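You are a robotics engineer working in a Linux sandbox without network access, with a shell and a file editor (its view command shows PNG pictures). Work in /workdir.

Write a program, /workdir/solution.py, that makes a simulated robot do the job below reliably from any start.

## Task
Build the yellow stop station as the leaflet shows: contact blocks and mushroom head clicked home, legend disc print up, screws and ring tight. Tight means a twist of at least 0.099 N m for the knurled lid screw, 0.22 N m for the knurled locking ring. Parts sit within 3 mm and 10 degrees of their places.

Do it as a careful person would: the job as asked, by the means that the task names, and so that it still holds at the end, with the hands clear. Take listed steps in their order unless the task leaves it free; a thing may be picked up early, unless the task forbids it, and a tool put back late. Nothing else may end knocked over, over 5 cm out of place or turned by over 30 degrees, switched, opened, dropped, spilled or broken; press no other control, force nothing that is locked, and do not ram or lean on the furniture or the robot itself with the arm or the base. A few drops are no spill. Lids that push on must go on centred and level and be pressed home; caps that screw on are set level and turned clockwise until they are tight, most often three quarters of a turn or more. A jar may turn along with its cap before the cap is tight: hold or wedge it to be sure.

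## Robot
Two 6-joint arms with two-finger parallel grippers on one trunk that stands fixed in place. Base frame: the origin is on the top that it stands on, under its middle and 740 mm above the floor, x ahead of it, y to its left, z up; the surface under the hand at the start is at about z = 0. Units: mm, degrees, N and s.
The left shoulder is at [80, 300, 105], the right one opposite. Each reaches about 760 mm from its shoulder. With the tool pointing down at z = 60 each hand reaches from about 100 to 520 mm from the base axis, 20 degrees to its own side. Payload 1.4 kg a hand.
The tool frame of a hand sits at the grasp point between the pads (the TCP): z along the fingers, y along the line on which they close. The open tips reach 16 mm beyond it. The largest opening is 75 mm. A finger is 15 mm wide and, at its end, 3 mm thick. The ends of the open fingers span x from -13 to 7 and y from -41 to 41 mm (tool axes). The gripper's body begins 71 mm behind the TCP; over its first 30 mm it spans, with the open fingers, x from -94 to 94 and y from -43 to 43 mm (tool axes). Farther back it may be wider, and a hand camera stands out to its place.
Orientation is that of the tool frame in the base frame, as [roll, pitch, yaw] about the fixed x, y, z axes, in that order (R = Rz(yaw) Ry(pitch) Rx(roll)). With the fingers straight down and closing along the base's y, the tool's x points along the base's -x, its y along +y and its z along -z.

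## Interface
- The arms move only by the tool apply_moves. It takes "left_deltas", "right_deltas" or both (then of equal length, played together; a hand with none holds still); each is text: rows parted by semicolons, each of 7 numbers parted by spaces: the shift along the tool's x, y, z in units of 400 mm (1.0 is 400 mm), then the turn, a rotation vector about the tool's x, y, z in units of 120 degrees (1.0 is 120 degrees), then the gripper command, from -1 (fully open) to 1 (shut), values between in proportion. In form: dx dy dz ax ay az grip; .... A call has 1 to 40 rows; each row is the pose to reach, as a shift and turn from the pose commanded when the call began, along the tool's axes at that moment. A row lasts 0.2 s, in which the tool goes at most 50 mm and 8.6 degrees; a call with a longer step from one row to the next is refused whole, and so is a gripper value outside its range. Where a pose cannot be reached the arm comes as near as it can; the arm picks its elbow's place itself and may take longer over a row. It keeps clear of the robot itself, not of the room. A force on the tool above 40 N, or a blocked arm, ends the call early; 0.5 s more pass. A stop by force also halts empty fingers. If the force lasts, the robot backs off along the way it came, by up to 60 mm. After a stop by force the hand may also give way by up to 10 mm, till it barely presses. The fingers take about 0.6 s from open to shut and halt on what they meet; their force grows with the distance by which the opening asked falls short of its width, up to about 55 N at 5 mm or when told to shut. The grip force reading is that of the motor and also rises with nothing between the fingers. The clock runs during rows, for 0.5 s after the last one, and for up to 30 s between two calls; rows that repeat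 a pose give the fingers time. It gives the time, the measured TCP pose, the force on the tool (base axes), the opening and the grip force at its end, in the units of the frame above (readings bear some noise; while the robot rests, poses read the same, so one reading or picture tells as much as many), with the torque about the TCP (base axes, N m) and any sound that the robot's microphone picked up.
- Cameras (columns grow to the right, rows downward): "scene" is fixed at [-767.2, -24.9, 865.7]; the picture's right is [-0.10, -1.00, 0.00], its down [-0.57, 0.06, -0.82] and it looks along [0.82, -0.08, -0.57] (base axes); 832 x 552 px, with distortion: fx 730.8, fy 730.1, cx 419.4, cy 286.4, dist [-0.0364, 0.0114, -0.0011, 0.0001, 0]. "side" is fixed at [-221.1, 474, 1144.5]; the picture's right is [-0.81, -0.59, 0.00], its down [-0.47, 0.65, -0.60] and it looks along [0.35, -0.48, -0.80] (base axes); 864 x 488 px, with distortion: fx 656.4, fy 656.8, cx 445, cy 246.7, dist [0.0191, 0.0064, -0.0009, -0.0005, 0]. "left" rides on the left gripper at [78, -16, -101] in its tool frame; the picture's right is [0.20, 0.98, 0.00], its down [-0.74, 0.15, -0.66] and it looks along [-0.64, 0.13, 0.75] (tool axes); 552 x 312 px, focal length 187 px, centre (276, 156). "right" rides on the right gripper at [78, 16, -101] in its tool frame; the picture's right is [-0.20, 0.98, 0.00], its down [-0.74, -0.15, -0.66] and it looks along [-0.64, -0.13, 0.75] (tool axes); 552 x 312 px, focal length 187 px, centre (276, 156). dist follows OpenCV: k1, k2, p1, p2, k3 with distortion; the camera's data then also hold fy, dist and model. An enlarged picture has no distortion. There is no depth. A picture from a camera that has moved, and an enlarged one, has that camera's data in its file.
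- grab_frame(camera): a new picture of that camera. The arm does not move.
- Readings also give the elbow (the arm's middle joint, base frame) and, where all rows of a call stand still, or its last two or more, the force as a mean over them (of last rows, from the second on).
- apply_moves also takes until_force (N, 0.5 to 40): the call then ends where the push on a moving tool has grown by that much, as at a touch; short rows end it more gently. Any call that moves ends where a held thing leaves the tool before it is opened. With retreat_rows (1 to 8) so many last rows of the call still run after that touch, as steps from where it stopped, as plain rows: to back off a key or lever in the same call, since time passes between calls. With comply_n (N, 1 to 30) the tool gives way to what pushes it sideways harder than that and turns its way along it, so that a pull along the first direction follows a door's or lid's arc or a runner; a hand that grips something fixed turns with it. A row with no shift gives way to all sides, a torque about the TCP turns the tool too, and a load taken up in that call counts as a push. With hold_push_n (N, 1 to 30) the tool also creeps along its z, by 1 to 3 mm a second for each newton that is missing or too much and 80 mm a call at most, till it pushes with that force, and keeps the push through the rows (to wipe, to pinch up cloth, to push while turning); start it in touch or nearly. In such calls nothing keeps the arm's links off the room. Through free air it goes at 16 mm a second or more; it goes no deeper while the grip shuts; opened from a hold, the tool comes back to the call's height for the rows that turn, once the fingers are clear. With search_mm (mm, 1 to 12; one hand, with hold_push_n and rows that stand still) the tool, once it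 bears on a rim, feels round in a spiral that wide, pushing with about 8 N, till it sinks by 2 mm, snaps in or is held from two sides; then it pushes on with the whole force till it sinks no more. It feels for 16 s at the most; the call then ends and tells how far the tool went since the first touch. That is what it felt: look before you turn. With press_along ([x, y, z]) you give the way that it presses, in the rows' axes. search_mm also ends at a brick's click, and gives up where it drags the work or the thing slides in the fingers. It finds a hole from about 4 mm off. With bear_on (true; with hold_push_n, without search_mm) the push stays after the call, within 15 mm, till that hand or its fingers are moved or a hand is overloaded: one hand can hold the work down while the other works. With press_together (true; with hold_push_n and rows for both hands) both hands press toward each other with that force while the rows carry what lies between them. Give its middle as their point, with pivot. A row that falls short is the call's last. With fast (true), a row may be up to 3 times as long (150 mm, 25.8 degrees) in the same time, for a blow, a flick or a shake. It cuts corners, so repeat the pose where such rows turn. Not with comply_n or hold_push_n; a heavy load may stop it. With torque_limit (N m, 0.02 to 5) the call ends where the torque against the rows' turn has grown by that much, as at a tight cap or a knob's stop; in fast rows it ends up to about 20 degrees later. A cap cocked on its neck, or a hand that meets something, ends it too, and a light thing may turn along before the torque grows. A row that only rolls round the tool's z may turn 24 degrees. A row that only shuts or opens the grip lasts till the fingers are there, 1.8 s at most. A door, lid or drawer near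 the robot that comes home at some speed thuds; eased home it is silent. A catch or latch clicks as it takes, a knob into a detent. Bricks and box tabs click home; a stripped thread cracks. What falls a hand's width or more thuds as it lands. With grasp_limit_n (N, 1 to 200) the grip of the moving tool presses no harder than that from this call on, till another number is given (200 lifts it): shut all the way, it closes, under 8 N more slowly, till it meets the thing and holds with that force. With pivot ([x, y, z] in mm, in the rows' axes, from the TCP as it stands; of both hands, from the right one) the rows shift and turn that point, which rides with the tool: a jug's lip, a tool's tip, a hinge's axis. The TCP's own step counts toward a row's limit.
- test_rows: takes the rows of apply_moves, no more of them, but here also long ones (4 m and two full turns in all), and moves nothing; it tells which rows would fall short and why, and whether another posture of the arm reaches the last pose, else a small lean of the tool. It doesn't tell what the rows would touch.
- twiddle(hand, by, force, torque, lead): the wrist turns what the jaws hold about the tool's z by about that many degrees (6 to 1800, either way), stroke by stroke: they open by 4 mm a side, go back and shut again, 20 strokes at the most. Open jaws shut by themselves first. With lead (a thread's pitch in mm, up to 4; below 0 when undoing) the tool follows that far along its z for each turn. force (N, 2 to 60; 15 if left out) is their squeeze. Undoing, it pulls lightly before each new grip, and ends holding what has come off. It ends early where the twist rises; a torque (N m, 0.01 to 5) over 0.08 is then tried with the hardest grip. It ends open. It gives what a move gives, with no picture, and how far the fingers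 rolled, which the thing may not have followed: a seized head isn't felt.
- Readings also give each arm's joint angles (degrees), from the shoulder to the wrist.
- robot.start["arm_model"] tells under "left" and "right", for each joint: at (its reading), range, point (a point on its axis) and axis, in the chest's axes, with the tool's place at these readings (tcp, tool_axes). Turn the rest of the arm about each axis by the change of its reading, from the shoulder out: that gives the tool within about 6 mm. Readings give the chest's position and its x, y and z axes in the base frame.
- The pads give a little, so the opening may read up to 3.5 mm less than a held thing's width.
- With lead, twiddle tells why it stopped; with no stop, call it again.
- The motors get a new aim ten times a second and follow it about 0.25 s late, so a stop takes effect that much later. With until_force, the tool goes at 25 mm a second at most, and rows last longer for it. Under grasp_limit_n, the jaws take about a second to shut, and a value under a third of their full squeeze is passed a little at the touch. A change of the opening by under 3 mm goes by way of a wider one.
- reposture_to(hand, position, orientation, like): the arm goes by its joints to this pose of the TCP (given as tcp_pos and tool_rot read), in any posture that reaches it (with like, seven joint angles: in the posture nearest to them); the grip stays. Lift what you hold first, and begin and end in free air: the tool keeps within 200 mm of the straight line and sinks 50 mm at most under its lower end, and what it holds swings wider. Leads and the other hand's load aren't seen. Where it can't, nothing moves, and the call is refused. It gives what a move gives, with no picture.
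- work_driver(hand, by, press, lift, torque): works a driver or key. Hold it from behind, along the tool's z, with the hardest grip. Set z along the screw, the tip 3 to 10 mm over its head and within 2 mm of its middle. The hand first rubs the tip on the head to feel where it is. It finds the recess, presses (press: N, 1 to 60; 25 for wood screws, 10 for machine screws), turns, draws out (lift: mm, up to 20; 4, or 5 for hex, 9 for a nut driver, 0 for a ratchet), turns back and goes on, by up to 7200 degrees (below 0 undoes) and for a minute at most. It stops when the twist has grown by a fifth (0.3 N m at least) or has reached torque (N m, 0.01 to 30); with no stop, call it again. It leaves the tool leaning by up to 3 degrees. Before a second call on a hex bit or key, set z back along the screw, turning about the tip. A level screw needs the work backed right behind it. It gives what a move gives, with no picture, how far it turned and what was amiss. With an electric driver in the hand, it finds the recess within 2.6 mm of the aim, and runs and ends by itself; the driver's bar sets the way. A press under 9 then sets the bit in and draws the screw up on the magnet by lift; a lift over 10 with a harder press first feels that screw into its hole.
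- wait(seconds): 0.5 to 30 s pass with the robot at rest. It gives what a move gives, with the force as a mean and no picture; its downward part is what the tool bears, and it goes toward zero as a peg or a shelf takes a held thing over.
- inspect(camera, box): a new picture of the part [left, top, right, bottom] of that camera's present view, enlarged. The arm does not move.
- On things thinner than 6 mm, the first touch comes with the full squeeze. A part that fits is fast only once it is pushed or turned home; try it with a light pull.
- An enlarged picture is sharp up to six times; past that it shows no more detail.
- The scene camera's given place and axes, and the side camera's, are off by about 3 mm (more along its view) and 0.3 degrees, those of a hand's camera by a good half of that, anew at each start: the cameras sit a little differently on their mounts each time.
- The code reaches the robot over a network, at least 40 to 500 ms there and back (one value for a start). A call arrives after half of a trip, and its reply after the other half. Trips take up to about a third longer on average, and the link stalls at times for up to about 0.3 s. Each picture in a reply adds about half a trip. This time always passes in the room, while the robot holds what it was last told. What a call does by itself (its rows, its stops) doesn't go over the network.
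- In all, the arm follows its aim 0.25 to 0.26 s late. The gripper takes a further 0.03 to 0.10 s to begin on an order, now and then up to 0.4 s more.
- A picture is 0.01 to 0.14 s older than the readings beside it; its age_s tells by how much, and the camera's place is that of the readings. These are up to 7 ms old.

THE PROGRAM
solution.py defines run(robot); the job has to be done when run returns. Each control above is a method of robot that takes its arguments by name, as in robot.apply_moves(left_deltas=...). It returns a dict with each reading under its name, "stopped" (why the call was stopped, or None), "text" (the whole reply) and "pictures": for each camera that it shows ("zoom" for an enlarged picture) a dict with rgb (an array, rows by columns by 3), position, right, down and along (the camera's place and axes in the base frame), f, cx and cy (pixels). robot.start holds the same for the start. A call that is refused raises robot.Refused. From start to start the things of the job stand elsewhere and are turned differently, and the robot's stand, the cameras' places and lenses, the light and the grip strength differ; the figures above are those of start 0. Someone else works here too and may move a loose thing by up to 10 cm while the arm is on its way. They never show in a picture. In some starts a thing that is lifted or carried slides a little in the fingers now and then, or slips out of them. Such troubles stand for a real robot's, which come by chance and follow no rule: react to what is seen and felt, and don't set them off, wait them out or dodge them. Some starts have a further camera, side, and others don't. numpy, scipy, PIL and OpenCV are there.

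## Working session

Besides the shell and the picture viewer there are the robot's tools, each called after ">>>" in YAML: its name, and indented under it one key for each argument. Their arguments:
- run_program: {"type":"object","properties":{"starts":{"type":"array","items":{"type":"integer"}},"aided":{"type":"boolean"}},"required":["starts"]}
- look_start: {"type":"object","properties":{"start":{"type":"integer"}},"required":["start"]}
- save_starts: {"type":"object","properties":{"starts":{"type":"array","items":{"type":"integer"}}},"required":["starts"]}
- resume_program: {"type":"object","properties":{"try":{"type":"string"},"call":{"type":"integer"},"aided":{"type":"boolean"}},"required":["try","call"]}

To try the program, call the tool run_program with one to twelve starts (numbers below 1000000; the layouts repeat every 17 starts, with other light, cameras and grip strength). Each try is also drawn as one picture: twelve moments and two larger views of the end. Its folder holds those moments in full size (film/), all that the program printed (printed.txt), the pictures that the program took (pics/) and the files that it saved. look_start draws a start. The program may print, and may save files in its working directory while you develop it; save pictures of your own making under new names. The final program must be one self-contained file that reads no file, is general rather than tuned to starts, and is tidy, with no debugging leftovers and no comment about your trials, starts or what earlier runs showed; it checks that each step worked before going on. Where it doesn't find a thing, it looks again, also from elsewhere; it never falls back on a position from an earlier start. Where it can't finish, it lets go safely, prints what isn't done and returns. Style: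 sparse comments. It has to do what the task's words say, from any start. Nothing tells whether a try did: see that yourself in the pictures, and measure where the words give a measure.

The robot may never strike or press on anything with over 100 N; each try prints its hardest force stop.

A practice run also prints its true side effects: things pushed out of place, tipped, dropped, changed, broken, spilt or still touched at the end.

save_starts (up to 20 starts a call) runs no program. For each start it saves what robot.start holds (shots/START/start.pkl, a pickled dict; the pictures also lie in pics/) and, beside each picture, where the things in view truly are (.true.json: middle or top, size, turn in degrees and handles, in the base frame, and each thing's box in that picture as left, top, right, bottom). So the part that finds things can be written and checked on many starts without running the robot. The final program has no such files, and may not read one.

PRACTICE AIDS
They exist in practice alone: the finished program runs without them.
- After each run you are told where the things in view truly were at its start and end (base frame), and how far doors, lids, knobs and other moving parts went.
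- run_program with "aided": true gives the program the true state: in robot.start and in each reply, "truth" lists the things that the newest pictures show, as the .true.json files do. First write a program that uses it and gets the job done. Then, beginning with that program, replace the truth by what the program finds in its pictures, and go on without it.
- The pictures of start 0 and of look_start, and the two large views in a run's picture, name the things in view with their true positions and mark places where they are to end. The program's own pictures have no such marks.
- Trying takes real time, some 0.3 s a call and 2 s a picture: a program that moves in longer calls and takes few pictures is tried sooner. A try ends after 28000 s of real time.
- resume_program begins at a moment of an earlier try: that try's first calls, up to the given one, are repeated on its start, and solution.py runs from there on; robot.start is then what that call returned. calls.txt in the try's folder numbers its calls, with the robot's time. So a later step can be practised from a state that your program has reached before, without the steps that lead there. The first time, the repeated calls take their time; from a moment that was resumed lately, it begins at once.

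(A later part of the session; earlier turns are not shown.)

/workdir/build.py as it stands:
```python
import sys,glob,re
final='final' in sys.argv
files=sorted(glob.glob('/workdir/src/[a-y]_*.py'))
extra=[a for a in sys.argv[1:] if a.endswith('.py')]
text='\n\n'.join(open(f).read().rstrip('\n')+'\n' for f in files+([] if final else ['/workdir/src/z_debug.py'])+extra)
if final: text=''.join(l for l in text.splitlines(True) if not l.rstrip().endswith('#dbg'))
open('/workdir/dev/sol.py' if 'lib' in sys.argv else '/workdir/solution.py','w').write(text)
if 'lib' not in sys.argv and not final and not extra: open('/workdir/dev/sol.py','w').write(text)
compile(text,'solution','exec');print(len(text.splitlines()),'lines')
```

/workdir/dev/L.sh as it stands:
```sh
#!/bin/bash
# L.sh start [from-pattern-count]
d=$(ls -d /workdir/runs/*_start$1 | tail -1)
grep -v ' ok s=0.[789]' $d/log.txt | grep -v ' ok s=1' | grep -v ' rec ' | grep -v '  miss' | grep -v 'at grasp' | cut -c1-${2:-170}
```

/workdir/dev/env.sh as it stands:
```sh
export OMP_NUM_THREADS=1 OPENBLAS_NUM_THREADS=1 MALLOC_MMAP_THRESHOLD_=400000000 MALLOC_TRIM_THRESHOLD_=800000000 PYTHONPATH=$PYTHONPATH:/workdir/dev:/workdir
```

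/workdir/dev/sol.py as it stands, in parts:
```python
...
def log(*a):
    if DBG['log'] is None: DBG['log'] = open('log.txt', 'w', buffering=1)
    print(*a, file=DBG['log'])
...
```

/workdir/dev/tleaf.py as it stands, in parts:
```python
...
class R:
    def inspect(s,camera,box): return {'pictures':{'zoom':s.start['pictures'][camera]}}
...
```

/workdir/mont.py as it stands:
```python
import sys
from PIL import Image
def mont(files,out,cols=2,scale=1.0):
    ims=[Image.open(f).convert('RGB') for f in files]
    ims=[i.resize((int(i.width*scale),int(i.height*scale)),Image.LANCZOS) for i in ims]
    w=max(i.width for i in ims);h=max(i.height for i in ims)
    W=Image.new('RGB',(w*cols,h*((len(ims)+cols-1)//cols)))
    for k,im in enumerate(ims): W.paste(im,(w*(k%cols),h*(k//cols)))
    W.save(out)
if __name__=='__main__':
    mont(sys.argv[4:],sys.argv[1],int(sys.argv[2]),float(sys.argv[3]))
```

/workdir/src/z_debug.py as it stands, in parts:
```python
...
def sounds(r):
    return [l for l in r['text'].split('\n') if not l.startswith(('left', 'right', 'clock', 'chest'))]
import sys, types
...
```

```bash
cd /workdir; for s in 1107 1120 1114; do echo == $s; dev/L.sh $s 130 | sed -n '/CHECKPOINT.*survey/,/plan grommet/p' | grep -v '  fit\|shut' ; done
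```

```text
== 1107
CHECKPOINT 70 survey t=54
  plan red block [ 184.03 -123.17   -0.01] right total 4.0 direct lean 12 w 33.6 0 None tilt -0.00 up [ 0. -0.  1.] 
  target 0 3.5
  press 14 F [-0.77, 0.19, 14.16] z 61.4 []
  SOUND right 96.4 ['heard: snap']
  lowered 0 [-1.86  0.02  2.31 -0.28  0.21 -0.31] True
CHECKPOINT 100 DONE red block t=100
  plan green block [113.29 -77.21  -0.01] right total 3.4 direct lean 12 w 33.6 0 None tilt -0.00 up [-0. -0.  1.] 
  target 0 3.3
  SOUND right 149.8 ['heard: snap']
  press 14 F [-0.99, -0.5, 15.12] z 56.1 ['heard: snap']
  lowered 0 [ 3.86  0.84  0.38  0.28 -1.45  0.33] True
  SOUND right 152.8 ['heard: pop']
  press 14 F [1.72, 0.73, 14.95] z 62.5 []
  lowered 0 [ 0.16 -0.26  7.23 -0.82 -0.64 -0.29] True
  press 21.0 F [1.78, 0.98, 22.21] z 61.4 []
  lowered 0 [ 0.74 -0.84  6.77 -0.22 -0.69 -0.18] True
  press 21.0 F [1.8, 0.44, 21.43] z 61.7 []
  lowered 0 [ 0.11  0.88  6.84 -0.06 -0.69 -0.02] True
  press 28 F [0.62, 0.16, 26.69] z 57.0 []
  lowered 0 [ 0.41  0.08  6.54 -0.15 -0.66 -0.29] True
  SOUND right 216.2 ['heard: pop']
TROUBLE the green block doesn't go in t=216
  target 0 3.7
  SOUND right 237.9 ['heard: snap']
  press 14 F [1.38, -0.16, 15.95] z 56.1 []
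  lowered 0 [ 2.87  0.64  0.42  0.31 -1.39  0.17] True
CHECKPOINT 188 DONE green block t=246
  plan red block [217.35 -33.48   0.01] right total 4.1 direct lean 12 w 33.6 0 None tilt -0.00 up [ 0. -0.  1.] 
  target 0 4.1
  SOUND right 284.6 ['heard: snap']
  press 14 F [-1.41, -0.69, 13.78] z 54.3 ['heard: snap']
  lowered 0 [ 0.69  0.03 -0.53  0.1  -0.15 -0.18] True
CHECKPOINT 215 DONE red block t=290
  plan grommet [281.96 -95.93   0.  ] right total 3.3 direct lean 12 w 21 0 None tilt 0.00 up [-0.  0.  1.] 
== 1120
CHECKPOINT 62 survey t=66
  plan red block [440.12 -89.2   -0.01] right total 5.7 direct lean 22 w 33.6 0.4 None tilt -0.00 up [-0. -0.  1.] 
  target 0 4.9
  SOUND right 120.3 ['heard: snap']
  press 14 F [1.64, 0.6, 12.48] z 59.0 ['heard: snap']
  lowered 0 [ 0.48  0.59  0.26  0.13 -0.08 -0.37] True
  SOUND right 123.2 ['heard: pop']
CHECKPOINT 91 DONE red block t=126
  plan green block [ 502.8  -128.22   -0.03] right total 4.8 direct lean 22 w 33.6 0 None tilt 0.00 up [-0. -0.  1.] 
  target 0 5.2
  SOUND right 168.0 ['heard: snap']
  press 14 F [1.08, 0.42, 14.95] z 55.7 ['heard: snap']
  lowered 0 [-0.18 -0.01 -0.23 -0.06 -0.    0.1 ] True
CHECKPOINT 119 DONE green block t=174
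  plan red block [234.83 -14.51  -0.01] right total 5.0 direct lean 12 w 33.6 0 None tilt -0.00 up [-0. -0.  1.] 
  target 0 4.9
  SOUND right 225.2 ['heard: snap']
  press 14 F [0.99, 0.43, 15.08] z 55.0 ['heard: snap']
  lowered 0 [-0.37  0.03 -0.5  -0.03 -0.08  0.09] True
CHECKPOINT 146 DONE red block t=231
  plan grommet [408.27 -45.58   0.  ] right total 4.1 direct lean 12 w 21 0 None tilt 0.00 up [-0.  0.  1.] 
== 1114
CHECKPOINT 59 survey t=58
  plan red block [188.94   0.55  -0.  ] left total 4.7 direct lean 12 w 33.6 0 None tilt 0.00 up [ 0. -0.  1.] 
  target 0 4.2
  SOUND left 101.6 ['heard: snap']
  press 14 F [-0.08, 0.6, 13.37] z 55.3 ['heard: snap']
  lowered 0 [ 1.2  -0.35  1.5  -0.04 -0.35  0.12] True
  SOUND left 104.9 ['heard: pop']
CHECKPOINT 85 DONE red block t=107
  plan green block [293.08 383.36  -0.  ] left total 4.1 direct lean 12 w 33.6 0 None tilt 0.00 up [ 0. -0.  1.] 
  target 0 4.1
  SOUND left 149.3 ['heard: snap']
  press 14 F [1.75, -0.24, 13.01] z 55.9 ['heard: snap']
  lowered 0 [-3.51  0.54  0.23  0.29  1.48 -0.27] True
  SOUND left 152.5 ['heard: pop']
  press 14 F [0.89, -1.37, 15.53] z 62.7 []
  lowered 0 [ 0.92  0.55  7.06 -0.25  0.46 -0.24] True
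  press 21.0 F [0.56, -1.5, 21.51] z 60.7 []
  lowered 0 [-0.22 -0.97  6.76 -0.45  0.45  0.06] True
  press 21.0 F [0.45, -1.4, 22.99] z 60.5 []
  lowered 0 [-0.58 -0.21  6.65 -0.76  0.51  0.08] True
  press 28 F [-1.16, 0.37, 25.55] z 56.8 []
  lowered 0 [-1.45 -2.98  6.46 -0.94  0.44  0.18] True
TROUBLE the green block doesn't go in t=212
  target 0 4.5
  SOUND left 232.5 ['heard: snap']
  press 14 F [0.97, -0.92, 14.87] z 56.1 ['heard: snap']
  lowered 0 [-3.24  0.73  0.43  0.11  1.16 -0.32] True
  SOUND left 235.9 ['heard: pop']
  press 14 F [1.11, -1.51, 15.66] z 62.3 []
  lowered 0 [ 0.17 -0.64  6.96 -0.25  0.68  0.06] True
  press 21.0 F [0.58, -1.37, 21.72] z 61.0 []
  lowered 0 [-0.21 -0.89  6.85 -0.64  0.56  0.1 ] True
  press 21.0 F [0.56, -1.4, 22.52] z 61.0 []
  lowered 0 [ 0.3   0.19  6.92 -0.33  0.44 -0.01] True
  STOP left 296.8 stopped in row 9 (left hand): the force on the tool passed its limit at 40 N (the readings are from after the st
  press 28 F None z 56.5 ['heard: snap', 'stops so far: 1, the hardest at 40 N', 'stopped in row 9 (left hand): the force on the t
  SOUND left 298.1 ['stops so far: 1, the hardest at 40 N']
  lowered 0 [-3.75  0.5  -0.14  0.17  1.13 -0.54] True
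  SOUND left 299.9 ['heard: pop', 'stops so far: 1, the hardest at 40 N']
  SOUND left 301.8 ['stops so far: 1, the hardest at 40 N']
TROUBLE the green block doesn't go in t=302
  target 0 4.5
  SOUND left 303.2 ['stops so far: 1, the hardest at 40 N']
  SOUND left 305.9 ['stops so far: 1, the hardest at 40 N']
  SOUND left 309.4 ['stops so far: 1, the hardest at 40 N']
  SOUND left 312.8 ['stops so far: 1, the hardest at 40 N']
  SOUND left 316.6 ['stops so far: 1, the hardest at 40 N']
  SOUND left 319.8 ['stops so far: 1, the hardest at 40 N']
  SOUND left 322.4 ['heard: snap', 'stops so far: 1, the hardest at 40 N']
  press 14 F [0.95, 0.04, 15.46] z 55.5 ['heard: snap', 'stops so far: 1, the hardest at 40 N']
  SOUND left 323.7 ['stops so far: 1, the hardest at 40 N']
  lowered 0 [-2.99  0.84  0.49  0.17  1.31 -0.46] True
  SOUND left 325.6 ['heard: pop', 'stops so far: 1, the hardest at 40 N']
  SOUND left 328.9 ['stops so far: 1, the hardest at 40 N']
  SOUND left 332.8 ['stops so far: 1, the hardest at 40 N']
  SOUND left 336.1 ['stops so far: 1, the hardest at 40 N']
  SOUND left 338.7 ['stops so far: 1, the hardest at 40 N']
  press 14 F [-1.58, 0.79, 15.42] z 62.0 ['stops so far: 1, the hardest at 40 N']
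  SOUND left 340.0 ['stops so far: 1, the hardest at 40 N']
  lowered 0 [ 0.47 -0.99  7.12 -0.45  0.29 -0.  ] True
  SOUND left 341.8 ['stops so far: 1, the hardest at 40 N']
  SOUND left 345.1 ['stops so far: 1, the hardest at 40 N']
  SOUND left 348.3 ['stops so far: 1, the hardest at 40 N']
  SOUND left 351.0 ['stops so far: 1, the hardest at 40 N']
  press 21.0 F [0.83, -1.35, 21.27] z 61.2 ['stops so far: 1, the hardest at 40 N']
  SOUND left 352.2 ['stops so far: 1, the hardest at 40 N']
  lowered 0 [-0.19  0.01  7.03 -0.34  0.38  0.31] True
  SOUND left 354.0 ['stops so far: 1, the hardest at 40 N']
  SOUND left 357.3 ['stops so far: 1, the hardest at 40 N']
  SOUND left 361.3 ['stops so far: 1, the hardest at 40 N']
  SOUND left 365.2 ['stops so far: 1, the hardest at 40 N']
  SOUND left 369.3 ['stops so far: 1, the hardest at 40 N']
  SOUND left 373.2 ['stops so far: 1, the hardest at 40 N']
  SOUND left 376.4 ['stops so far: 1, the hardest at 40 N']
  SOUND left 379.1 ['stops so far: 1, the hardest at 40 N']
  press 21.0 F [-0.36, -1.12, 21.39] z 61.3 ['stops so far: 1, the hardest at 40 N']
  SOUND left 380.3 ['stops so far: 1, the hardest at 40 N']
  lowered 0 [ 0.27 -0.35  7.18 -0.7   0.44  0.48] True
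  SOUND left 382.1 ['stops so far: 1, the hardest at 40 N']
  SOUND left 385.4 ['stops so far: 1, the hardest at 40 N']
  SOUND left 388.9 ['stops so far: 1, the hardest at 40 N']
  SOUND left 391.6 ['stops so far: 1, the hardest at 40 N']
  press 28 F [2.33, -2.67, 27.91] z 56.7 ['stops so far: 1, the hardest at 40 N']
  SOUND left 392.8 ['stops so far: 1, the hardest at 40 N']
  lowered 0 [ 0.09  0.34  6.84 -0.51  0.61  0.24] True
  SOUND left 394.7 ['stops so far: 1, the hardest at 40 N']
  SOUND left 396.5 ['stops so far: 1, the hardest at 40 N']
TROUBLE the green block doesn't go in t=396
  target table [180.  76.   0.] up [0. 0. 1.] 9.8 rest 9.4
  SOUND left 404.8 ['stops so far: 1, the hardest at 40 N']
  SOUND left 407.3 ['stops so far: 1, the hardest at 40 N']
  SOUND left 410.0 ['stops so far: 1, the hardest at 40 N']
  SOUND left 411.5 ['stops so far: 1, the hardest at 40 N']
  SOUND left 413.8 ['stops so far: 1, the hardest at 40 N']
  plan green block [180.27  75.54   0.05] left total 4.8 direct lean 12 w 33.6 0.4 None tilt -0.00 up [-0.  0.  1.] 
  SOUND left 415.7 ['stops so far: 1, the hardest at 40 N']
  SOUND left 416.5 ['stops so far: 1, the hardest at 40 N']
  SOUND left 418.6 ['stops so far: 1, the hardest at 40 N']
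  SOUND left 421.1 ['stops so far: 1, the hardest at 40 N']
  SOUND left 423.9 ['stops so far: 1, the hardest at 40 N']
  SOUND left 424.9 ['stops so far: 1, the hardest at 40 N']
  SOUND left 427.2 ['stops so far: 1, the hardest at 40 N']
  target 0 4.0
  SOUND left 431.0 ['stops so far: 1, the hardest at 40 N']
  SOUND left 433.7 ['stops so far: 1, the hardest at 40 N']
  SOUND left 437.6 ['stops so far: 1, the hardest at 40 N']
  SOUND left 440.9 ['stops so far: 1, the hardest at 40 N']
  SOUND left 444.8 ['stops so far: 1, the hardest at 40 N']
  SOUND left 448.0 ['stops so far: 1, the hardest at 40 N']
  SOUND left 450.8 ['heard: snap', 'stops so far: 1, the hardest at 40 N']
  press 14 F [0.73, -1.25, 14.92] z 56.9 ['heard: snap', 'stops so far: 1, the hardest at 40 N']
  SOUND left 452.1 ['stops so far: 1, the hardest at 40 N']
  lowered 0 [-0.14  1.24  0.79  0.2   0.09 -0.52] True
  SOUND left 453.9 ['stops so far: 1, the hardest at 40 N']
  SOUND left 456.4 ['stops so far: 1, the hardest at 40 N']
CHECKPOINT 283 DONE green block t=456
  plan red block [206.89 254.6   -0.01] left total 9.6 direct lean -12 w 33.6 0.4 None tilt 0.00 up [-0. -0.  1.] 
  SOUND left 461.5 ['stops so far: 1, the hardest at 40 N']
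  SOUND left 462.8 ['stops so far: 1, the hardest at 40 N']
  SOUND left 465.1 ['stops so far: 1, the hardest at 40 N']
  SOUND left 467.6 ['stops so far: 1, the hardest at 40 N']
  SOUND left 470.5 ['stops so far: 1, the hardest at 40 N']
  SOUND left 473.5 ['stops so far: 1, the hardest at 40 N']
  SOUND left 475.5 ['stops so far: 1, the hardest at 40 N']
  SOUND left 476.6 ['stops so far: 1, the hardest at 40 N']
  SOUND left 478.9 ['stops so far: 1, the hardest at 40 N']
  target 0 8.6
  SOUND left 485.2 ['stops so far: 1, the hardest at 40 N']
  SOUND left 487.9 ['stops so far: 1, the hardest at 40 N']
  SOUND left 491.4 ['stops so far: 1, the hardest at 40 N']
  SOUND left 494.7 ['stops so far: 1, the hardest at 40 N']
  SOUND left 498.7 ['stops so far: 1, the hardest at 40 N']
  SOUND left 502.5 ['stops so far: 1, the hardest at 40 N']
  SOUND left 506.4 ['stops so far: 1, the hardest at 40 N']
  SOUND left 509.7 ['heard: snap', 'stops so far: 1, the hardest at 40 N']
  SOUND left 512.4 ['stops so far: 1, the hardest at 40 N']
  press 14 F [-0.19, 1.1, 14.4] z 57.7 ['stops so far: 1, the hardest at 40 N']
  SOUND left 513.6 ['stops so far: 1, the hardest at 40 N']
  lowered 0 [ 0.09  0.13  0.93 -0.2   0.17  0.13] True
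  SOUND left 515.3 ['stops so far: 1, the hardest at 40 N']
  SOUND left 517.9 ['stops so far: 1, the hardest at 40 N']
CHECKPOINT 316 DONE red block t=518
  plan grommet [454.73 148.47  -0.  ] left total 4.3 direct lean 12 w 21 0 None tilt 0.00 up [ 0. -0.  1.] 
```

```bash
cd /workdir; sed -i "s/not l.startswith(('left', 'right', 'clock', 'chest'))/not l.startswith(('left', 'right', 'clock', 'chest', 'stops so'))/" src/z_debug.py; sed -n '76,88p' runs/036_start1114/calls.txt | cut -c1-220; sed -n '84,93p' runs/036_start1120/calls.txt | cut -c1-220; sed -n '/plan red block/,/pop/p' runs/036_start1114/log.txt | head -30 | cut -c1-150;  sed -n '/plan green block/,/pop/p' runs/036_start1114/log.txt | head -34 | cut -c1-150
```

```text
76 92.1 s apply_moves
77 92.2 s inspect
78 96.0 s apply_moves
79 96.1 s inspect
80 99.0 s apply_moves
81 101.6 s apply_moves
82 102.9 s apply_moves
83 103.0 s inspect
84 104.9 s apply_moves
85 107.4 s apply_moves
86 107.6 s inspect
87 112.0 s apply_moves
88 113.3 s apply_moves
84 114.5 s apply_moves
85 114.7 s inspect
86 117.5 s apply_moves
87 120.3 s apply_moves
88 121.6 s apply_moves
89 121.8 s inspect
90 123.2 s apply_moves
91 125.8 s apply_moves
92 126.1 s inspect
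93 129.7 s apply_moves
  plan red block [188.94   0.55  -0.  ] left total 4.7 direct lean 12 w 33.6 0 None tilt 0.00 up [ 0. -0.  1.] 
    rec left red block [188.94   0.54  21.6 ] merit 0.96 [189.98  -0.75   3.04] up [-0.01  0.    1.  ] 
  fit022 left red block ok s=0.90 z=2.5 len=189 [-2.1   0.46  2.01  0.03  0.19  0.11]
  fit023 left red block ok s=0.83 z=2.5 len=193 [ 0.28 -0.03  1.61  0.11  0.33  0.03]
  at grasp [ 0.34 -0.02  0.41]
  shut 32.9 33.6 58.4
  fit024 left red block(held) ok s=0.88 z=1.1 len=182 [ 0.33 -0.19  0.42 -0.19  0.6   0.09]
  target 0 4.2
  fit025 left base ok s=0.91 z=1.6 len=622 [-0.01  0.95 -0.97  0.25  0.01 -0.1 ]
  fit026 left red block(held) ok LOOSE s=0.80 z=1.0 len=189 [ 2.55 -0.07  1.54 -0.7  -0.78  0.56]
  fit027 left base ok s=0.92 z=0.7 len=609 [ 0.15 -0.17 -0.2   0.06  0.08  0.02]
  fit028 left red block(held) ok s=0.77 z=0.3 len=185 [ 0.06  0.03  0.14  0.02  0.09 -0.  ]
  fit029 left base ok s=0.89 z=1.5 len=389 [-1.24  0.55  0.18  0.06 -0.02 -0.14]
  fit030 left red block(held) ok LOOSE s=0.81 z=0.3 len=164 [-0.57 -0.16  0.43 -0.08  0.68  0.87]
  miss [ 0.33 -0.81  9.03  0.09  0.82  0.74]
  fit031 left base ok s=0.90 z=0.6 len=389 [ 0.31 -0.14 -0.13  0.05 -0.02  0.04]
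  fit032 left red block(held) ok s=0.82 z=0.2 len=162 [-0.02 -0.01 -0.03  0.01 -0.09 -0.06]
  miss [-0.37 -0.45  9.51  0.02  0.06  0.26]
  SOUND left 101.6 ['heard: snap']
  press 14 F [-0.08, 0.6, 13.37] z 55.3 ['heard: snap']
  fit033 left base ok s=0.88 z=1.2 len=376 [-0.61  0.52 -0.28  0.06 -0.03 -0.13]
  fit034 left red block(held) ok s=0.79 z=0.5 len=134 [-0.1  -0.01 -0.03  0.01  0.06 -0.17]
  lowered 0 [ 1.2  -0.35  1.5  -0.04 -0.35  0.12] True
  SOUND left 104.9 ['heard: pop']
  plan red block [206.89 254.6   -0.01] left total 9.6 direct lean -12 w 33.6 0.4 None tilt 0.00 up [-0. -0.  1.] 
  SOUND left 461.5 ['stops so far: 1, the hardest at 40 N']
  SOUND left 462.8 ['stops so far: 1, the hardest at 40 N']
    rec left red block [206.89 254.59  21.59] merit 0.95 [206.38 257.05   0.7 ] up [ 0.01 -0.01  1.  ] 
  fit153 left red block ok s=0.88 z=2.7 len=183 [ 1.01 -2.12  0.33 -0.25 -0.29 -0.01]
  SOUND left 465.1 ['stops so far: 1, the hardest at 40 N']
  plan green block [293.08 383.36  -0.  ] left total 4.1 direct lean 12 w 33.6 0 None tilt 0.00 up [ 0. -0.  1.] 
    rec left green block [293.08 383.36  21.6 ] merit 0.95 [292.34 383.24  -0.35] up [ 0. -0.  1.] 
  fit035 left green block ok s=0.93 z=0.6 len=191 [ 0.58  0.47 -0.33 -0.08  0.   -0.14]
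  fit036 left green block ok s=0.88 z=1.0 len=191 [-0.62  0.26  0.14 -0.08 -0.   -0.21]
  at grasp [0.49 0.13 0.45]
  shut 33.2 33.6 57.7
  fit037 left green block(held) ok s=0.87 z=1.3 len=180 [-0.97 -0.11 -0.01 -0.12  0.06 -0.44]
  target 0 4.1
  fit038 left base ok s=0.85 z=1.2 len=724 [ 0.13  0.4  -0.77  0.07  0.11 -0.06]
  fit039 left green block(held) ok s=0.71 z=1.0 len=181 [ 0.08  0.   -0.08 -0.02 -0.02 -0.  ]
  fit040 left base ok s=0.86 z=0.8 len=706 [-0.5   0.12 -0.03  0.02  0.11 -0.06]
  fit041 left green block(held) ok s=0.72 z=1.0 len=180 [ 0.13  0.    0.   -0.03 -0.15  0.02]
  fit042 left base ok s=0.84 z=0.5 len=568 [-0.34  0.23  0.09  0.03 -0.   -0.01]
  fit043 left green block(held) ok LOOSE s=0.81 z=1.1 len=112 [-3.01  0.32  0.02  0.36  3.66 -0.83]
  miss [-2.81 -0.66  9.71  0.27  3.76 -0.74]
  fit044 left base ok s=0.84 z=1.3 len=574 [-0.92  0.35  0.18  0.01  0.02 -0.11]
  fit045 left green block(held) ok s=0.82 z=0.4 len=111 [-0.46  0.08 -0.09  0.18  0.54 -0.22]
  miss [ 0.44 -0.66  9.64  0.12  0.73 -0.32]
  SOUND left 149.3 ['heard: snap']
  press 14 F [1.75, -0.24, 13.01] z 55.9 ['heard: snap']
  fit046 left base ok s=0.86 z=0.7 len=551 [ 0.18  0.24 -0.12  0.02 -0.01  0.02]
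  fit047 left green block(held) ok s=0.77 z=0.6 len=109 [-0.47  0.05 -0.02  0.08  0.62 -0.01]
  lowered 0 [-3.51  0.54  0.23  0.29  1.48 -0.27] True
  SOUND left 152.5 ['heard: pop']
  plan green block [180.27  75.54   0.05] left total 4.8 direct lean 12 w 33.6 0.4 None tilt -0.00 up [-0.  0.  1.] 
  SOUND left 415.7 ['stops so far: 1, the hardest at 40 N']
  SOUND left 416.5 ['stops so far: 1, the hardest at 40 N']
    rec left green block [180.27  75.55  21.65] merit 0.94 [180.35  76.63   0.84] up [-0.01  0.    1.  ] 
  fit140 left green block ok s=0.87 z=1.5 len=191 [ 0.59 -0.56  0.24  0.04  0.12  0.02]
  SOUND left 418.6 ['stops so far: 1, the hardest at 40 N']
  SOUND left 421.1 ['stops so far: 1, the hardest at 40 N']
  fit141 left green block ok s=0.81 z=1.9 len=192 [0.02 0.07 1.06 0.04 0.19 0.06]
  SOUND left 423.9 ['stops so far: 1, the hardest at 40 N']
  at grasp [-0.06 -0.19 -0.92]
```

```bash
cd /workdir; . dev/env.sh; python3 mont.py /tmp/m.png 3 0.8 runs/036_start1114/fits/0{26,30,34,41,42,43,45,46,47}.jpg
```

```text
(no output)
```

View /tmp/m.png

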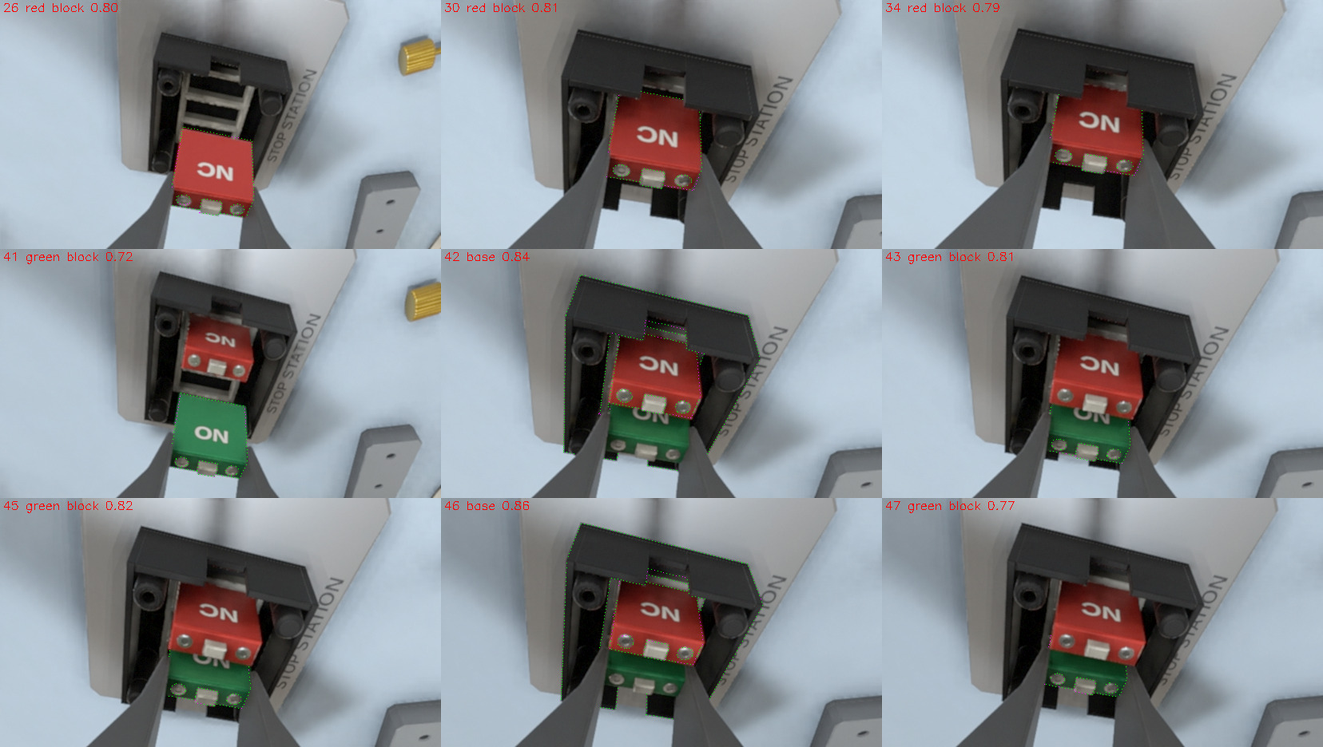

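```bash
cd /workdir; . dev/env.sh; cat > dev/x25.py <<'EOF'
def run(robot):
    def show(r, n):
        log(n, [l for l in r['text'].split('\n') if l.startswith(('right_tcp', 'right_tool', 'right_contact', 'right_ft', 'right_finger', 'right_grasp', 'heard', 'stopped'))])
    def pic(n):
        r = robot.inspect(camera='right', box=[170, 20, 380, 140]); Image.fromarray(r['pictures']['zoom']['rgb']).save('z%d.png' % n)
        T = r['truth']; T = T if isinstance(T, list) else T.get('things', T)
        log([t for t in T if 'block' in t['name'] and t['centre'][2] > 25])
    show(robot.wait(seconds=0.5), 0); pic(0)
    for k, gap in enumerate((39.9,)):
        for j in range(3):
            r = robot.apply_moves(right_deltas='0 0 0 0 0 0 %f' % (1 - gap / 37.5)); show(r, gap); pic(1 + j)
EOF
python3 build.py dev/x25.py
```

```text
2150 lines
```

>>> resume_program:
  try: "runs/036_start1120"
  call: 89
  aided: true

```text
start 1120: the program ran to its end; ended at 126 s after 8 calls; force stops 0; side effects: sb base is still touched; picture: runs/037_start1120/film.png
truly, at the start (base frame, mm): stop station base middle [378.0, -187.0, 24.0], turned -45.0 degrees; cable grommet middle [547.0, -156.0, 10.0], turned 147.0 degrees; cable grommet middle [410.0, -46.0, 10.0], turned 10.0 degrees; stop station lid middle [417.0, -453.0, 30.0], turned -19.0 degrees; legend disc middle [577.0, -294.0, 31.0], turned -40.0 degrees; contact block middle [236.0, -14.0, 22.0], turned 112.0 degrees; contact block middle [501.0, -129.0, 22.0], turned -10.0 degrees; contact block middle [439.0, -90.0, 22.0], turned 98.0 degrees; knurled lid screw middle [314.0, -106.0, 8.0], turned 143.0 degrees; knurled lid screw middle [733.0, -292.0, 8.0], turned 148.0 degrees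; knurled locking ring middle [536.0, -363.0, 5.0], turned 159.0 degrees; mushroom head middle [344.0, -14.0, 11.0], turned -171.0 degrees; screw holder middle [542.0, -265.0, 18.0], turned -40.0 degrees; stop station leaflet middle [610.0, -31.0, 133.0], turned -48.0 degrees
truly, at the end (base frame, mm): stop station base middle [378.0, -187.0, 24.0], turned -45.0 degrees; cable grommet middle [547.0, -156.0, 10.0], turned 147.0 degrees; cable grommet middle [410.0, -46.0, 10.0], turned 10.0 degrees; stop station lid middle [417.0, -453.0, 30.0], turned -19.0 degrees; legend disc middle [577.0, -294.0, 31.0], turned -40.0 degrees; contact block middle [236.0, -14.0, 22.0], turned 112.0 degrees; contact block middle [501.0, -129.0, 22.0], turned -10.0 degrees; contact block middle [366.0, -175.0, 35.0], turned -44.0 degrees; knurled lid screw middle [314.0, -106.0, 8.0], turned 143.0 degrees; knurled lid screw middle [733.0, -292.0, 8.0], turned 148.0 degrees; knurled locking ring middle [536.0, -363.0, 5.0], turned 159.0 degrees; mushroom head middle [344.0, -14.0, 11.0], turned -171.0 degrees; screw holder middle [542.0, -265.0, 18.0], turned -40.0 degrees; stop station leaflet middle [610.0, -31.0, 133.0], turned -48.0 degrees
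```

```bash
cd /workdir; . dev/env.sh; cat runs/037_start1120/log.txt | cut -c1-420; python3 mont.py /tmp/m.png 2 1 runs/037_start1120/z{0,1}.png
```

```text
0 ['right_tcp_pos: [364.0, -176.9, 56.4]', 'right_tool_rot: [-178.7, 18.2, 134.5]', 'right_contact_force: [-0.1, -0.1, -0.2]', 'right_ft_torque: [0.03, -0.06, 0.0]', 'right_finger_gap: 32.9', 'right_grasp_force: 52.6', 'heard: pop']
[{'name': 'contact block', 'centre': [366.0, -176.0, 35.0], 'size': [12.0, 34.0, 44.0], 'yaw': -44.0, 'tilt': 1, 'foot_top_z': [13.0, 57.0]}]
39.9 ['right_tcp_pos: [364.4, -177.1, 56.7]', 'right_tool_rot: [-178.7, 18.3, 134.6]', 'right_contact_force: [0.3, 0.2, -0.5]', 'right_ft_torque: [0.01, -0.05, 0.03]', 'right_finger_gap: 39.6', 'right_grasp_force: 0.1', 'heard: snap']
[{'name': 'contact block', 'centre': [366.0, -175.0, 35.0], 'size': [12.0, 34.0, 44.0], 'yaw': -44.0, 'tilt': 0, 'foot_top_z': [13.0, 57.0]}]
39.9 ['right_tcp_pos: [364.4, -177.1, 56.7]', 'right_tool_rot: [-178.7, 18.3, 134.6]', 'right_contact_force: [-0.4, -0.7, 1.3]', 'right_ft_torque: [0.01, -0.02, 0.05]', 'right_finger_gap: 39.6', 'right_grasp_force: 0.0']
[{'name': 'contact block', 'centre': [366.0, -175.0, 35.0], 'size': [12.0, 34.0, 44.0], 'yaw': -44.0, 'tilt': 0, 'foot_top_z': [13.0, 57.0]}]
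39.9 ['right_tcp_pos: [364.4, -177.1, 56.7]', 'right_tool_rot: [-178.7, 18.3, 134.6]', 'right_contact_force: [1.2, 0.0, 0.5]', 'right_ft_torque: [-0.03, 0.0, 0.02]', 'right_finger_gap: 39.6', 'right_grasp_force: 0.1']
[{'name': 'contact block', 'centre': [366.0, -175.0, 35.0], 'size': [12.0, 34.0, 44.0], 'yaw': -44.0, 'tilt': 0, 'foot_top_z': [13.0, 57.0]}]
```

View /tmp/m.png

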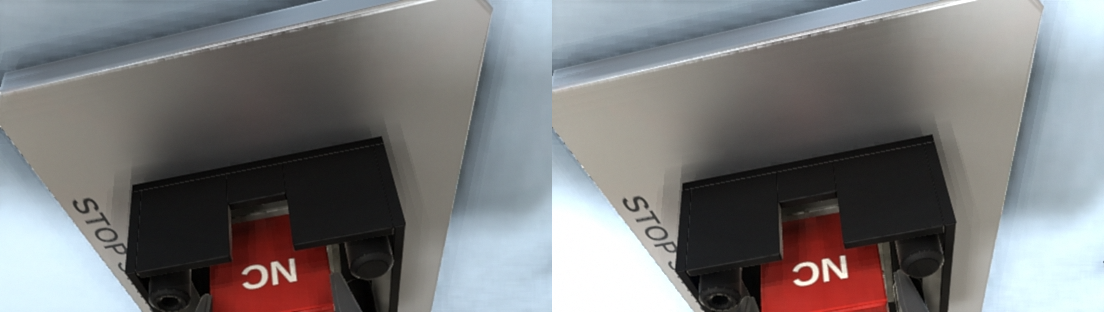

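```bash
cd /workdir; . dev/env.sh; sed -n '/plan grommet \[71.03 40.33/,/fit119/p' runs/036_start1111/log.txt | cut -c1-150; python3 mont.py /tmp/m.png 3 0.8 runs/036_start1111/fits/{106,107,110,111,114,115}.jpg
```

```text
  plan grommet [71.03 40.33  0.  ] left total 10.8 direct lean 40 w 21 0 None tilt 0.00 up [ 0. -0.  1.] 
    rec left grommet [71.03 40.33  9.4 ] merit 0.00
  fit101 left grommet ok s=0.86 z=2.0 len=136 [-0.74  0.73  6.   -0.15  0.17  0.  ]
  fit102 left grommet ok s=0.84 z=1.1 len=131 [ 0.54 -0.71  0.42 -0.01  0.08  0.32]
  at grasp [ 0.09 -0.34 -0.09]
  shut 19.9 21 57.3
  fit103 left grommet(held) ok s=0.82 z=0.6 len=99 [-0.   -0.07 -0.2   0.09  0.71 -0.11]
  target 0 9.4
  fit104 left base ok s=0.88 z=1.0 len=529 [-0.31 -0.73 -0.7   0.02 -0.03  0.11]
  fit105 left grommet(held) ok s=0.77 z=0.6 len=100 [ 0.21  0.04  0.04 -0.01 -0.13 -0.  ]
  fit106 left base ok s=0.87 z=0.4 len=521 [-0.02  0.28  0.03  0.04  0.03 -0.02]
  fit107 left grommet(held) ok s=0.72 z=0.6 len=94 [ 0.21  0.03  0.04 -0.01 -0.16 -0.02]
  fit108 left base ok s=0.87 z=0.8 len=438 [ 0.25  0.88 -0.05  0.04  0.   -0.06]
  fit109 left grommet(held) ok s=0.75 z=1.0 len=96 [ 0.39  0.04  0.1   0.03 -0.2  -0.02]
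  miss [ 1.62 -0.84 20.85 -0.01 -0.5   0.05]
  fit110 left base ok s=0.85 z=1.8 len=443 [ 0.17  1.03  0.32  0.03  0.03 -0.1 ]
  fit111 left grommet(held) ok s=0.78 z=1.0 len=100 [ 0.34  0.04  0.07  0.02 -0.22 -0.01]
  miss [ 0.07  0.25 22.54  0.04 -0.15 -0.08]
  SOUND left 532.5 ['heard: pop']
  fit112 left base ok s=0.84 z=1.1 len=441 [ 0.25  0.43 -0.35  0.01  0.   -0.04]
  fit113 left grommet(held) ok s=0.77 z=0.8 len=92 [ 0.27  0.04  0.07  0.04 -0.1  -0.03]
  lowered 11.5 [-4.51  1.11 16.44  0.52  1.38  0.09] False
  fit114 left base ok s=0.86 z=1.1 len=444 [ 0.05  0.9   0.24  0.03  0.04 -0.08]
  fit115 left grommet(held) ok LOOSE s=0.80 z=0.7 len=104 [ 2.12  0.14  0.57 -0.8  -0.72 -0.04]
  miss [ 4.18 -0.73 20.72 -0.98 -0.91 -0.09]
  fit116 left base ok s=0.85 z=0.3 len=449 [ 0.09  0.13  0.07  0.01  0.02 -0.01]
  fit117 left grommet(held) ok s=0.78 z=0.9 len=108 [-0.13  0.06 -0.08  0.44 -0.49 -0.02]
  miss [ 1.38  0.1  21.58  0.4  -0.57 -0.2 ]
  fit118 left base ok s=0.85 z=1.1 len=439 [ 0.29  0.76 -0.33 -0.    0.   -0.07]
  fit119 left grommet(held) ok s=0.64 z=0.4 len=115 [-0.03  0.03 -0.    0.17  0.09 -0.14]
```

View /tmp/m.png

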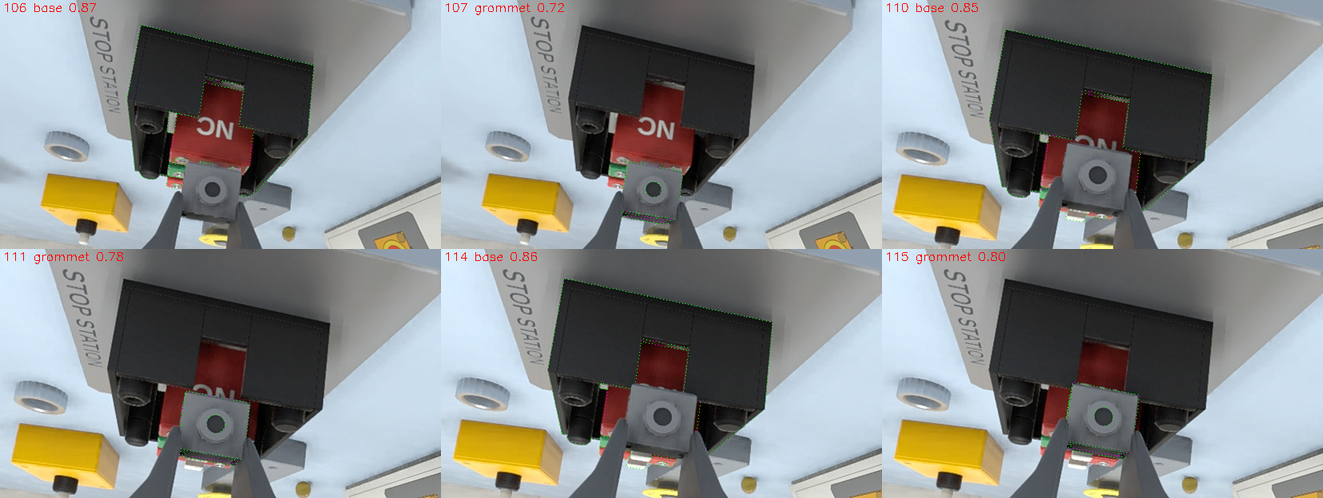

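```bash
cd /workdir; grep -H '(held) ok LOOSE\|(held) BAD' runs/036_*/log.txt | sed 's/runs.036_start//;s/.log.txt://' | cut -c1-120 | awk '{k=$1} c[k]++<14'
```

```text
1107  fit028 right red block(held) ok LOOSE s=0.77 z=0.8 len=186 [-1.96 -0.18  1.04 -0.66  0.47 -1.  ]
1107  fit032 right red block(held) ok LOOSE s=0.78 z=0.4 len=164 [ 0.05  0.17  1.05  0.3  -0.91  0.56]
1107  fit042 right green block(held) ok LOOSE s=0.76 z=0.6 len=185 [-0.76  1.37  0.37  1.95  0.01  1.62]
1107  fit046 right green block(held) ok LOOSE s=0.77 z=0.9 len=126 [ 2.3   0.18  0.61  0.18 -3.48  1.36]
1107  fit052 right green block(held) ok LOOSE s=0.77 z=0.3 len=114 [ 0.73 -0.55 -0.39 -0.68 -0.5  -0.65]
1107  fit060 right green block(held) ok LOOSE s=0.78 z=0.2 len=110 [-0.33 -0.35  0.22 -0.63  0.14 -0.37]
1107  fit068 right green block(held) ok LOOSE s=0.77 z=0.4 len=119 [ 0.32  0.87 -0.25  1.44 -0.11  1.32]
1107  fit080 right green block(held) ok LOOSE s=0.79 z=2.0 len=182 [-5.6   0.09  1.85 -0.75  5.17 -0.51]
1107  fit084 right green block(held) ok LOOSE s=0.79 z=1.1 len=119 [ 2.99  0.7  -0.38  1.45 -2.94  2.11]
1107  fit113 right grommet(held) ok LOOSE s=0.91 z=0.9 len=65 [-1.22  0.28 -0.62  1.02  6.04  1.06]
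1107  fit132 right grommet(held) ok LOOSE s=0.82 z=0.6 len=85 [-1.22  0.32  0.74  0.42  2.98  0.67]
1107  fit149 right lid(held) ok LOOSE s=0.83 z=0.3 len=373 [ 0.81 -0.17 -0.04 -0.39 -0.3   0.18]
1107  fit466 right mushroom head(held) ok LOOSE s=0.89 z=0.4 len=103 [ 0.45 -0.18 -0.3  -1.16 -3.02 -0.  ]
1111  fit115 left grommet(held) ok LOOSE s=0.80 z=0.7 len=104 [ 2.12  0.14  0.57 -0.8  -0.72 -0.04]
1111  fit125 left grommet(held) ok LOOSE s=0.70 z=0.1 len=105 [ 0.02 -0.09 -0.01 -0.18  0.06  0.99]
1113  fit032 left red block(held) ok LOOSE s=0.82 z=0.7 len=185 [-1.44  0.04  1.51  0.75 -0.54  0.91]
1113  fit066 left grommet(held) ok LOOSE s=0.94 z=0.9 len=79 [ 0.54  0.09 -2.56  0.16  2.04 -0.03]
1113  fit101 left grommet(held) ok LOOSE s=0.92 z=0.6 len=77 [ 1.09  0.17 -1.3   0.09 -1.05 -0.13]
1114  fit026 left red block(held) ok LOOSE s=0.80 z=1.0 len=189 [ 2.55 -0.07  1.54 -0.7  -0.78  0.56]
1114  fit030 left red block(held) ok LOOSE s=0.81 z=0.3 len=164 [-0.57 -0.16  0.43 -0.08  0.68  0.87]
1114  fit043 left green block(held) ok LOOSE s=0.81 z=1.1 len=112 [-3.01  0.32  0.02  0.36  3.66 -0.83]
1114  fit069 left green block(held) ok LOOSE s=0.76 z=1.7 len=179 [ 4.63  0.4   0.31  0.48 -5.96  0.16]
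1114  fit073 left green block(held) ok LOOSE s=0.76 z=1.3 len=119 [-3.47 -0.61  0.36 -0.98  4.9   0.36]
1114  fit103 left green block(held) ok LOOSE s=0.76 z=1.6 len=183 [ 4.32  0.56  0.18  0.88 -6.05 -0.2 ]
1114  fit107 left green block(held) ok LOOSE s=0.79 z=1.2 len=113 [-3.2  -0.66  0.19 -0.89  4.16  0.24]
1114  fit138 left green block(held) ok LOOSE s=0.85 z=1.4 len=181 [ 3.67 -0.73 -0.11 -1.03 -5.63  1.81]
1114  fit144 left green block(held) ok LOOSE s=0.79 z=0.6 len=176 [ 1.56  0.78  0.41  1.01 -1.26 -1.09]
1114  fit146 left green block(held) ok LOOSE s=0.77 z=0.5 len=184 [-1.26  0.71  0.09  0.91  1.85 -0.59]
1114  fit195 left grommet(held) ok LOOSE s=0.80 z=0.6 len=85 [-1.42 -0.26  0.96 -0.37  2.2  -0.39]
1114  fit212 left lid(held) ok LOOSE s=0.74 z=0.3 len=365 [ 0.61  0.67  0.45  0.33 -0.04 -0.53]
1114  fit273 left screw(held) ok LOOSE s=0.69 z=0.8 len=103 [ 2.48  0.21 -0.13  0.68  0.5   0.  ]
1114  fit303 left screw(held) ok LOOSE s=0.89 z=0.7 len=99 [ 0.84  0.37  0.45 -1.9  -4.23  0.  ]
1116  fit153 right screw(held) ok LOOSE s=0.85 z=0.5 len=96 [-0.33  0.28 -0.34 -1.19  3.5  -0.  ]
1119  fit108 right lid(held) ok LOOSE s=0.88 z=0.4 len=364 [-0.17 -0.94  0.2  -1.61  0.11 -0.44]
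1120  fit028 right red block(held) ok LOOSE s=0.86 z=0.4 len=177 [-0.55 -0.59  0.07 -0.98  0.07 -2.67]
1120  fit154 right screw(held) ok LOOSE s=0.81 z=0.4 len=111 [ 0.    0.07 -0.35  0.63  2.7   0.  ]
1121  fit030 right red block(held) ok LOOSE s=0.87 z=0.6 len=182 [ 1.52 -0.4   0.7  -0.28 -0.64  0.42]
```

```bash
cd /workdir; dev/L.sh 1107 130 | sed -n '/DONE lid/,/DONE screw/p' | grep -v 'stroke\|  fit' | head -60; dev/L.sh 1114 130 | grep -v 'stops so' | sed -n '/DONE screw/,$p' | grep -v 'stroke\|  fit' | head -40
```

```text
CHECKPOINT 304 DONE lid t=435
  plan screw [ 244.48 -145.61    7.7 ] right total 12.1 via table lean 12 w 15.4 0 None tilt -0.00 up [-1. -0. -0.] 
  shut 14.6 15.4 55.1
  target table [220.81 -84.81   7.7 ] up [-1.  0.  0.] 11.8 rest 11.3
  plan screw [221.24 -84.54   7.7 ] right total 6.1 direct lean -35 w 15.4 0 None tilt 0.00 up [-1.  0.  0.] 
  shut 14.3 15.4 54.7
  target 0 4.7
  lowered 27.6 [ 2.19 -2.53 30.03 -0.83 -0.78  0.01] False
  lowered 27.6 [ 2.76 -2.53 33.17 -1.22 -1.17  0.1 ] False
  lowered 27.6 [ 2.06 -2.24 32.89 -0.83 -1.08 -0.01] False
  lowered 27.6 [ 2.09 -3.23 32.88 -1.16 -1.06 -0.07] False
  lowered 27.6 [ 2.78 -3.59 32.61 -1.31 -1.19 -0.14] False
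TROUBLE the screw doesn't go in t=560
  target 0 4.9
  lowered 27.6 [ 2.6  -4.07 32.88 -1.07 -0.95 -0.15] False
  lowered 27.6 [ 1.94 -2.37 34.4  -1.02 -1.17  0.  ] False
  lowered 27.6 [ 2.61 -3.15 33.8  -1.07 -1.07  0.03] False
  lowered 27.6 [ 3.29 -3.15 33.59 -1.2  -1.25  0.1 ] False
  lowered 27.6 [ 2.62 -3.6  32.49 -1.09 -0.99 -0.38] False
TROUBLE the screw doesn't go in t=617
  target 1 5.0
  lowered 27.6 [ 4.2  -2.15 29.81 -0.11 -0.55 -0.9 ] False
  lowered 27.6 [ 3.97 -1.95 32.63 -1.05 -1.31  0.21] False
  lowered 27.6 [ 4.09 -2.18 32.83 -0.97 -1.26  0.41] False
  lowered 27.6 [ 3.75 -2.   33.42 -1.24 -1.55  0.41] False
  lowered 27.6 [ 4.36 -2.2  31.09 -0.7  -1.15  0.17] False
TROUBLE the screw doesn't go in t=678
  target table [222.28 -82.6    7.7 ] up [-1.  0.  0.] 12.8 rest 11.6
  plan screw [221.98 -82.48   7.7 ] right total 8.0 direct lean -35 w 15.4 0 None tilt 0.00 up [-1.  0. -0.] 
  shut 14.7 15.4 55.0
  target 0 4.8
  lowered 27.6 [ 1.92 -1.6  28.25 -0.36 -0.26  0.33] False
  lowered 14 [ 2.53 -2.   15.64 -0.38 -0.3   1.18] False
  lowered 27.6 [ 2.45 -2.16 33.07 -0.97 -1.03 -0.02] False
  lowered 27.6 [ 2.68 -2.08 29.48 -0.98 -0.81  0.69] False
  lowered 27.6 [ 2.88 -2.08 30.49 -1.18 -0.96  0.54] False
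  lowered 27.6 [ 2.87 -2.19 30.26 -1.16 -1.04  0.59] False
TROUBLE the screw doesn't go in t=801
  target 1 5.1
  lowered 27.6 [ 2.68 -1.38 29.2   0.14 -0.27 -0.54] False
  lowered 27.6 [ 2.36 -1.81 32.93 -0.75 -1.02  0.46] False
  lowered 27.6 [ 2.59 -1.42 32.36 -0.8  -0.94  0.29] False
  lowered 27.6 [ 2.76 -1.   29.06 -0.62 -0.86  0.39] False
  lowered 14 [ 3.52 -1.63 16.93 -0.66 -1.12  0.03] False
  lowered 27.6 [ 3.04 -1.58 30.17 -0.62 -1.03  0.23] False
TROUBLE the screw doesn't go in t=868
  target 0 5.1
  lowered 27.6 [ 1.92 -2.78 31.02 -0.64 -0.69 -0.03] False
  lowered 27.6 [ 1.77 -2.41 33.48 -1.03 -0.97 -0.03] False
  lowered 27.6 [ 2.23 -2.42 32.97 -1.   -0.99  0.09] False
  lowered 27.6 [ 1.94 -2.85 33.77 -0.93 -0.82 -0.03] False
  lowered 27.6 [ 2.51 -2.61 33.06 -1.4  -1.29  0.19] False
TROUBLE the screw doesn't go in t=929
  target table [ 314.6  -385.72    7.7 ] up [-1.  0.  0.] 12.6 rest 11.5
  plan screw [ 314.92 -385.63    7.67] right total 8.9 direct lean -35 w 15.4 0 None tilt -0.00 up [-1. -0. -0.] 
  shut 14.4 15.4 55.1
  target 0 4.8
  lowered 27.6 [ 1.59 -1.12 29.51 -0.29 -0.33  0.25] False
  lowered 14 [ 1.94 -1.57 14.95 -0.33 -0.49  0.08] False
    best_of screw [0.64 0.55 0.63 0.4  0.33 0.26 0.18 0.16 0.13 0.18 0.17 0.15 0.16 0.14 0.15]
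CHECKPOINT 528 DONE screw t=909
  plan screw [ 152.11 -199.57    7.77] left total 14.0 via table lean 22 w 15.4 0 None tilt 0.00 up [-1.  0.  0.] 
  shut 14.6 15.4 57.9
  target table [209.72 -82.6    7.7 ] up [-1.  0.  0.] 13.2 rest 12.6
  plan screw [210.64 -84.81   7.73] left total 7.2 direct lean -35 w 15.4 0 None tilt -0.00 up [-1. -0.  0.] 
  shut 14.6 15.4 58.4
  target 0 5.5
  lowered 27.6 [-0.12 -3.67 30.96 -0.71  0.2   0.08] False
  lowered 27.6 [-0.98 -4.16 33.4  -1.45  0.25  0.1 ] False
  lowered 27.6 [-1.14 -4.04 33.92 -1.36  0.33  0.03] False
  lowered 27.6 [-2.88 -4.84 35.13 -1.7   1.06 -0.4 ] False
  lowered 27.6 [ 0.17 -4.1  30.46 -1.46  0.12  0.29] False
TROUBLE the screw doesn't go in t=1053
  target 0 6.8
  lowered 27.6 [-3.1  -6.75 33.25 -1.22  0.37 -0.28] False
  lowered 27.6 [-0.9  -4.97 35.14 -1.48  0.46  0.02] False
  lowered 27.6 [-2.43 -6.51 34.02 -1.64  0.67 -0.24] False
  lowered 27.6 [-0.7  -5.16 35.29 -1.6   0.46 -0.05] False
  lowered 27.6 [-3.4  -6.34 32.52 -1.47  0.86 -0.28] False
TROUBLE the screw doesn't go in t=1129
  target 0 5.3
  lowered 27.6 [-2.73 -5.69 35.31 -1.84  1.09  0.59] False
  lowered 27.6 [ 1.58 -3.66 30.98 -1.49 -0.05  0.75] False
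  lowered 27.6 [ 1.43 -3.6  30.5  -1.4  -0.2   0.65] False
  lowered 27.6 [-3.02 -5.06 35.24 -1.95  0.83  0.44] False
  lowered 27.6 [ 1.71 -4.2  28.18 -1.13 -0.05  0.96] False
TROUBLE the screw doesn't go in t=1194
  target table [324.  237.2   7.7] up [-1.  0.  0.] 13.3 rest 12.2
  plan screw [324.29 238.52   7.65] left total 10.2 direct lean -35 w 15.4 0 None tilt 0.00 up [-1.  0. -0.] 
  shut 14.5 15.4 57.3
  target 0 4.6
  lowered 27.6 [-1.69 -3.57 33.   -0.87  0.62 -0.28] False
  lowered 27.6 [-1.44 -3.2  33.11 -1.38  0.52 -0.31] False
  lowered 27.6 [-0.28 -6.74 34.64 -1.98  0.29  0.03] False
  lowered 27.6 [-1.97 -3.11 32.77 -1.36  0.56 -0.57] False
  lowered 27.6 [-0.29 -5.74 34.69 -1.99  0.47 -0.47] False
TROUBLE the screw doesn't go in t=1307
  target 0 4.8
  lowered 27.6 [-1.92 -3.23 31.87 -1.07  0.45 -0.03] False
  lowered 27.6 [-1.36 -3.47 32.98 -1.76  0.8  -0.1 ] False
```

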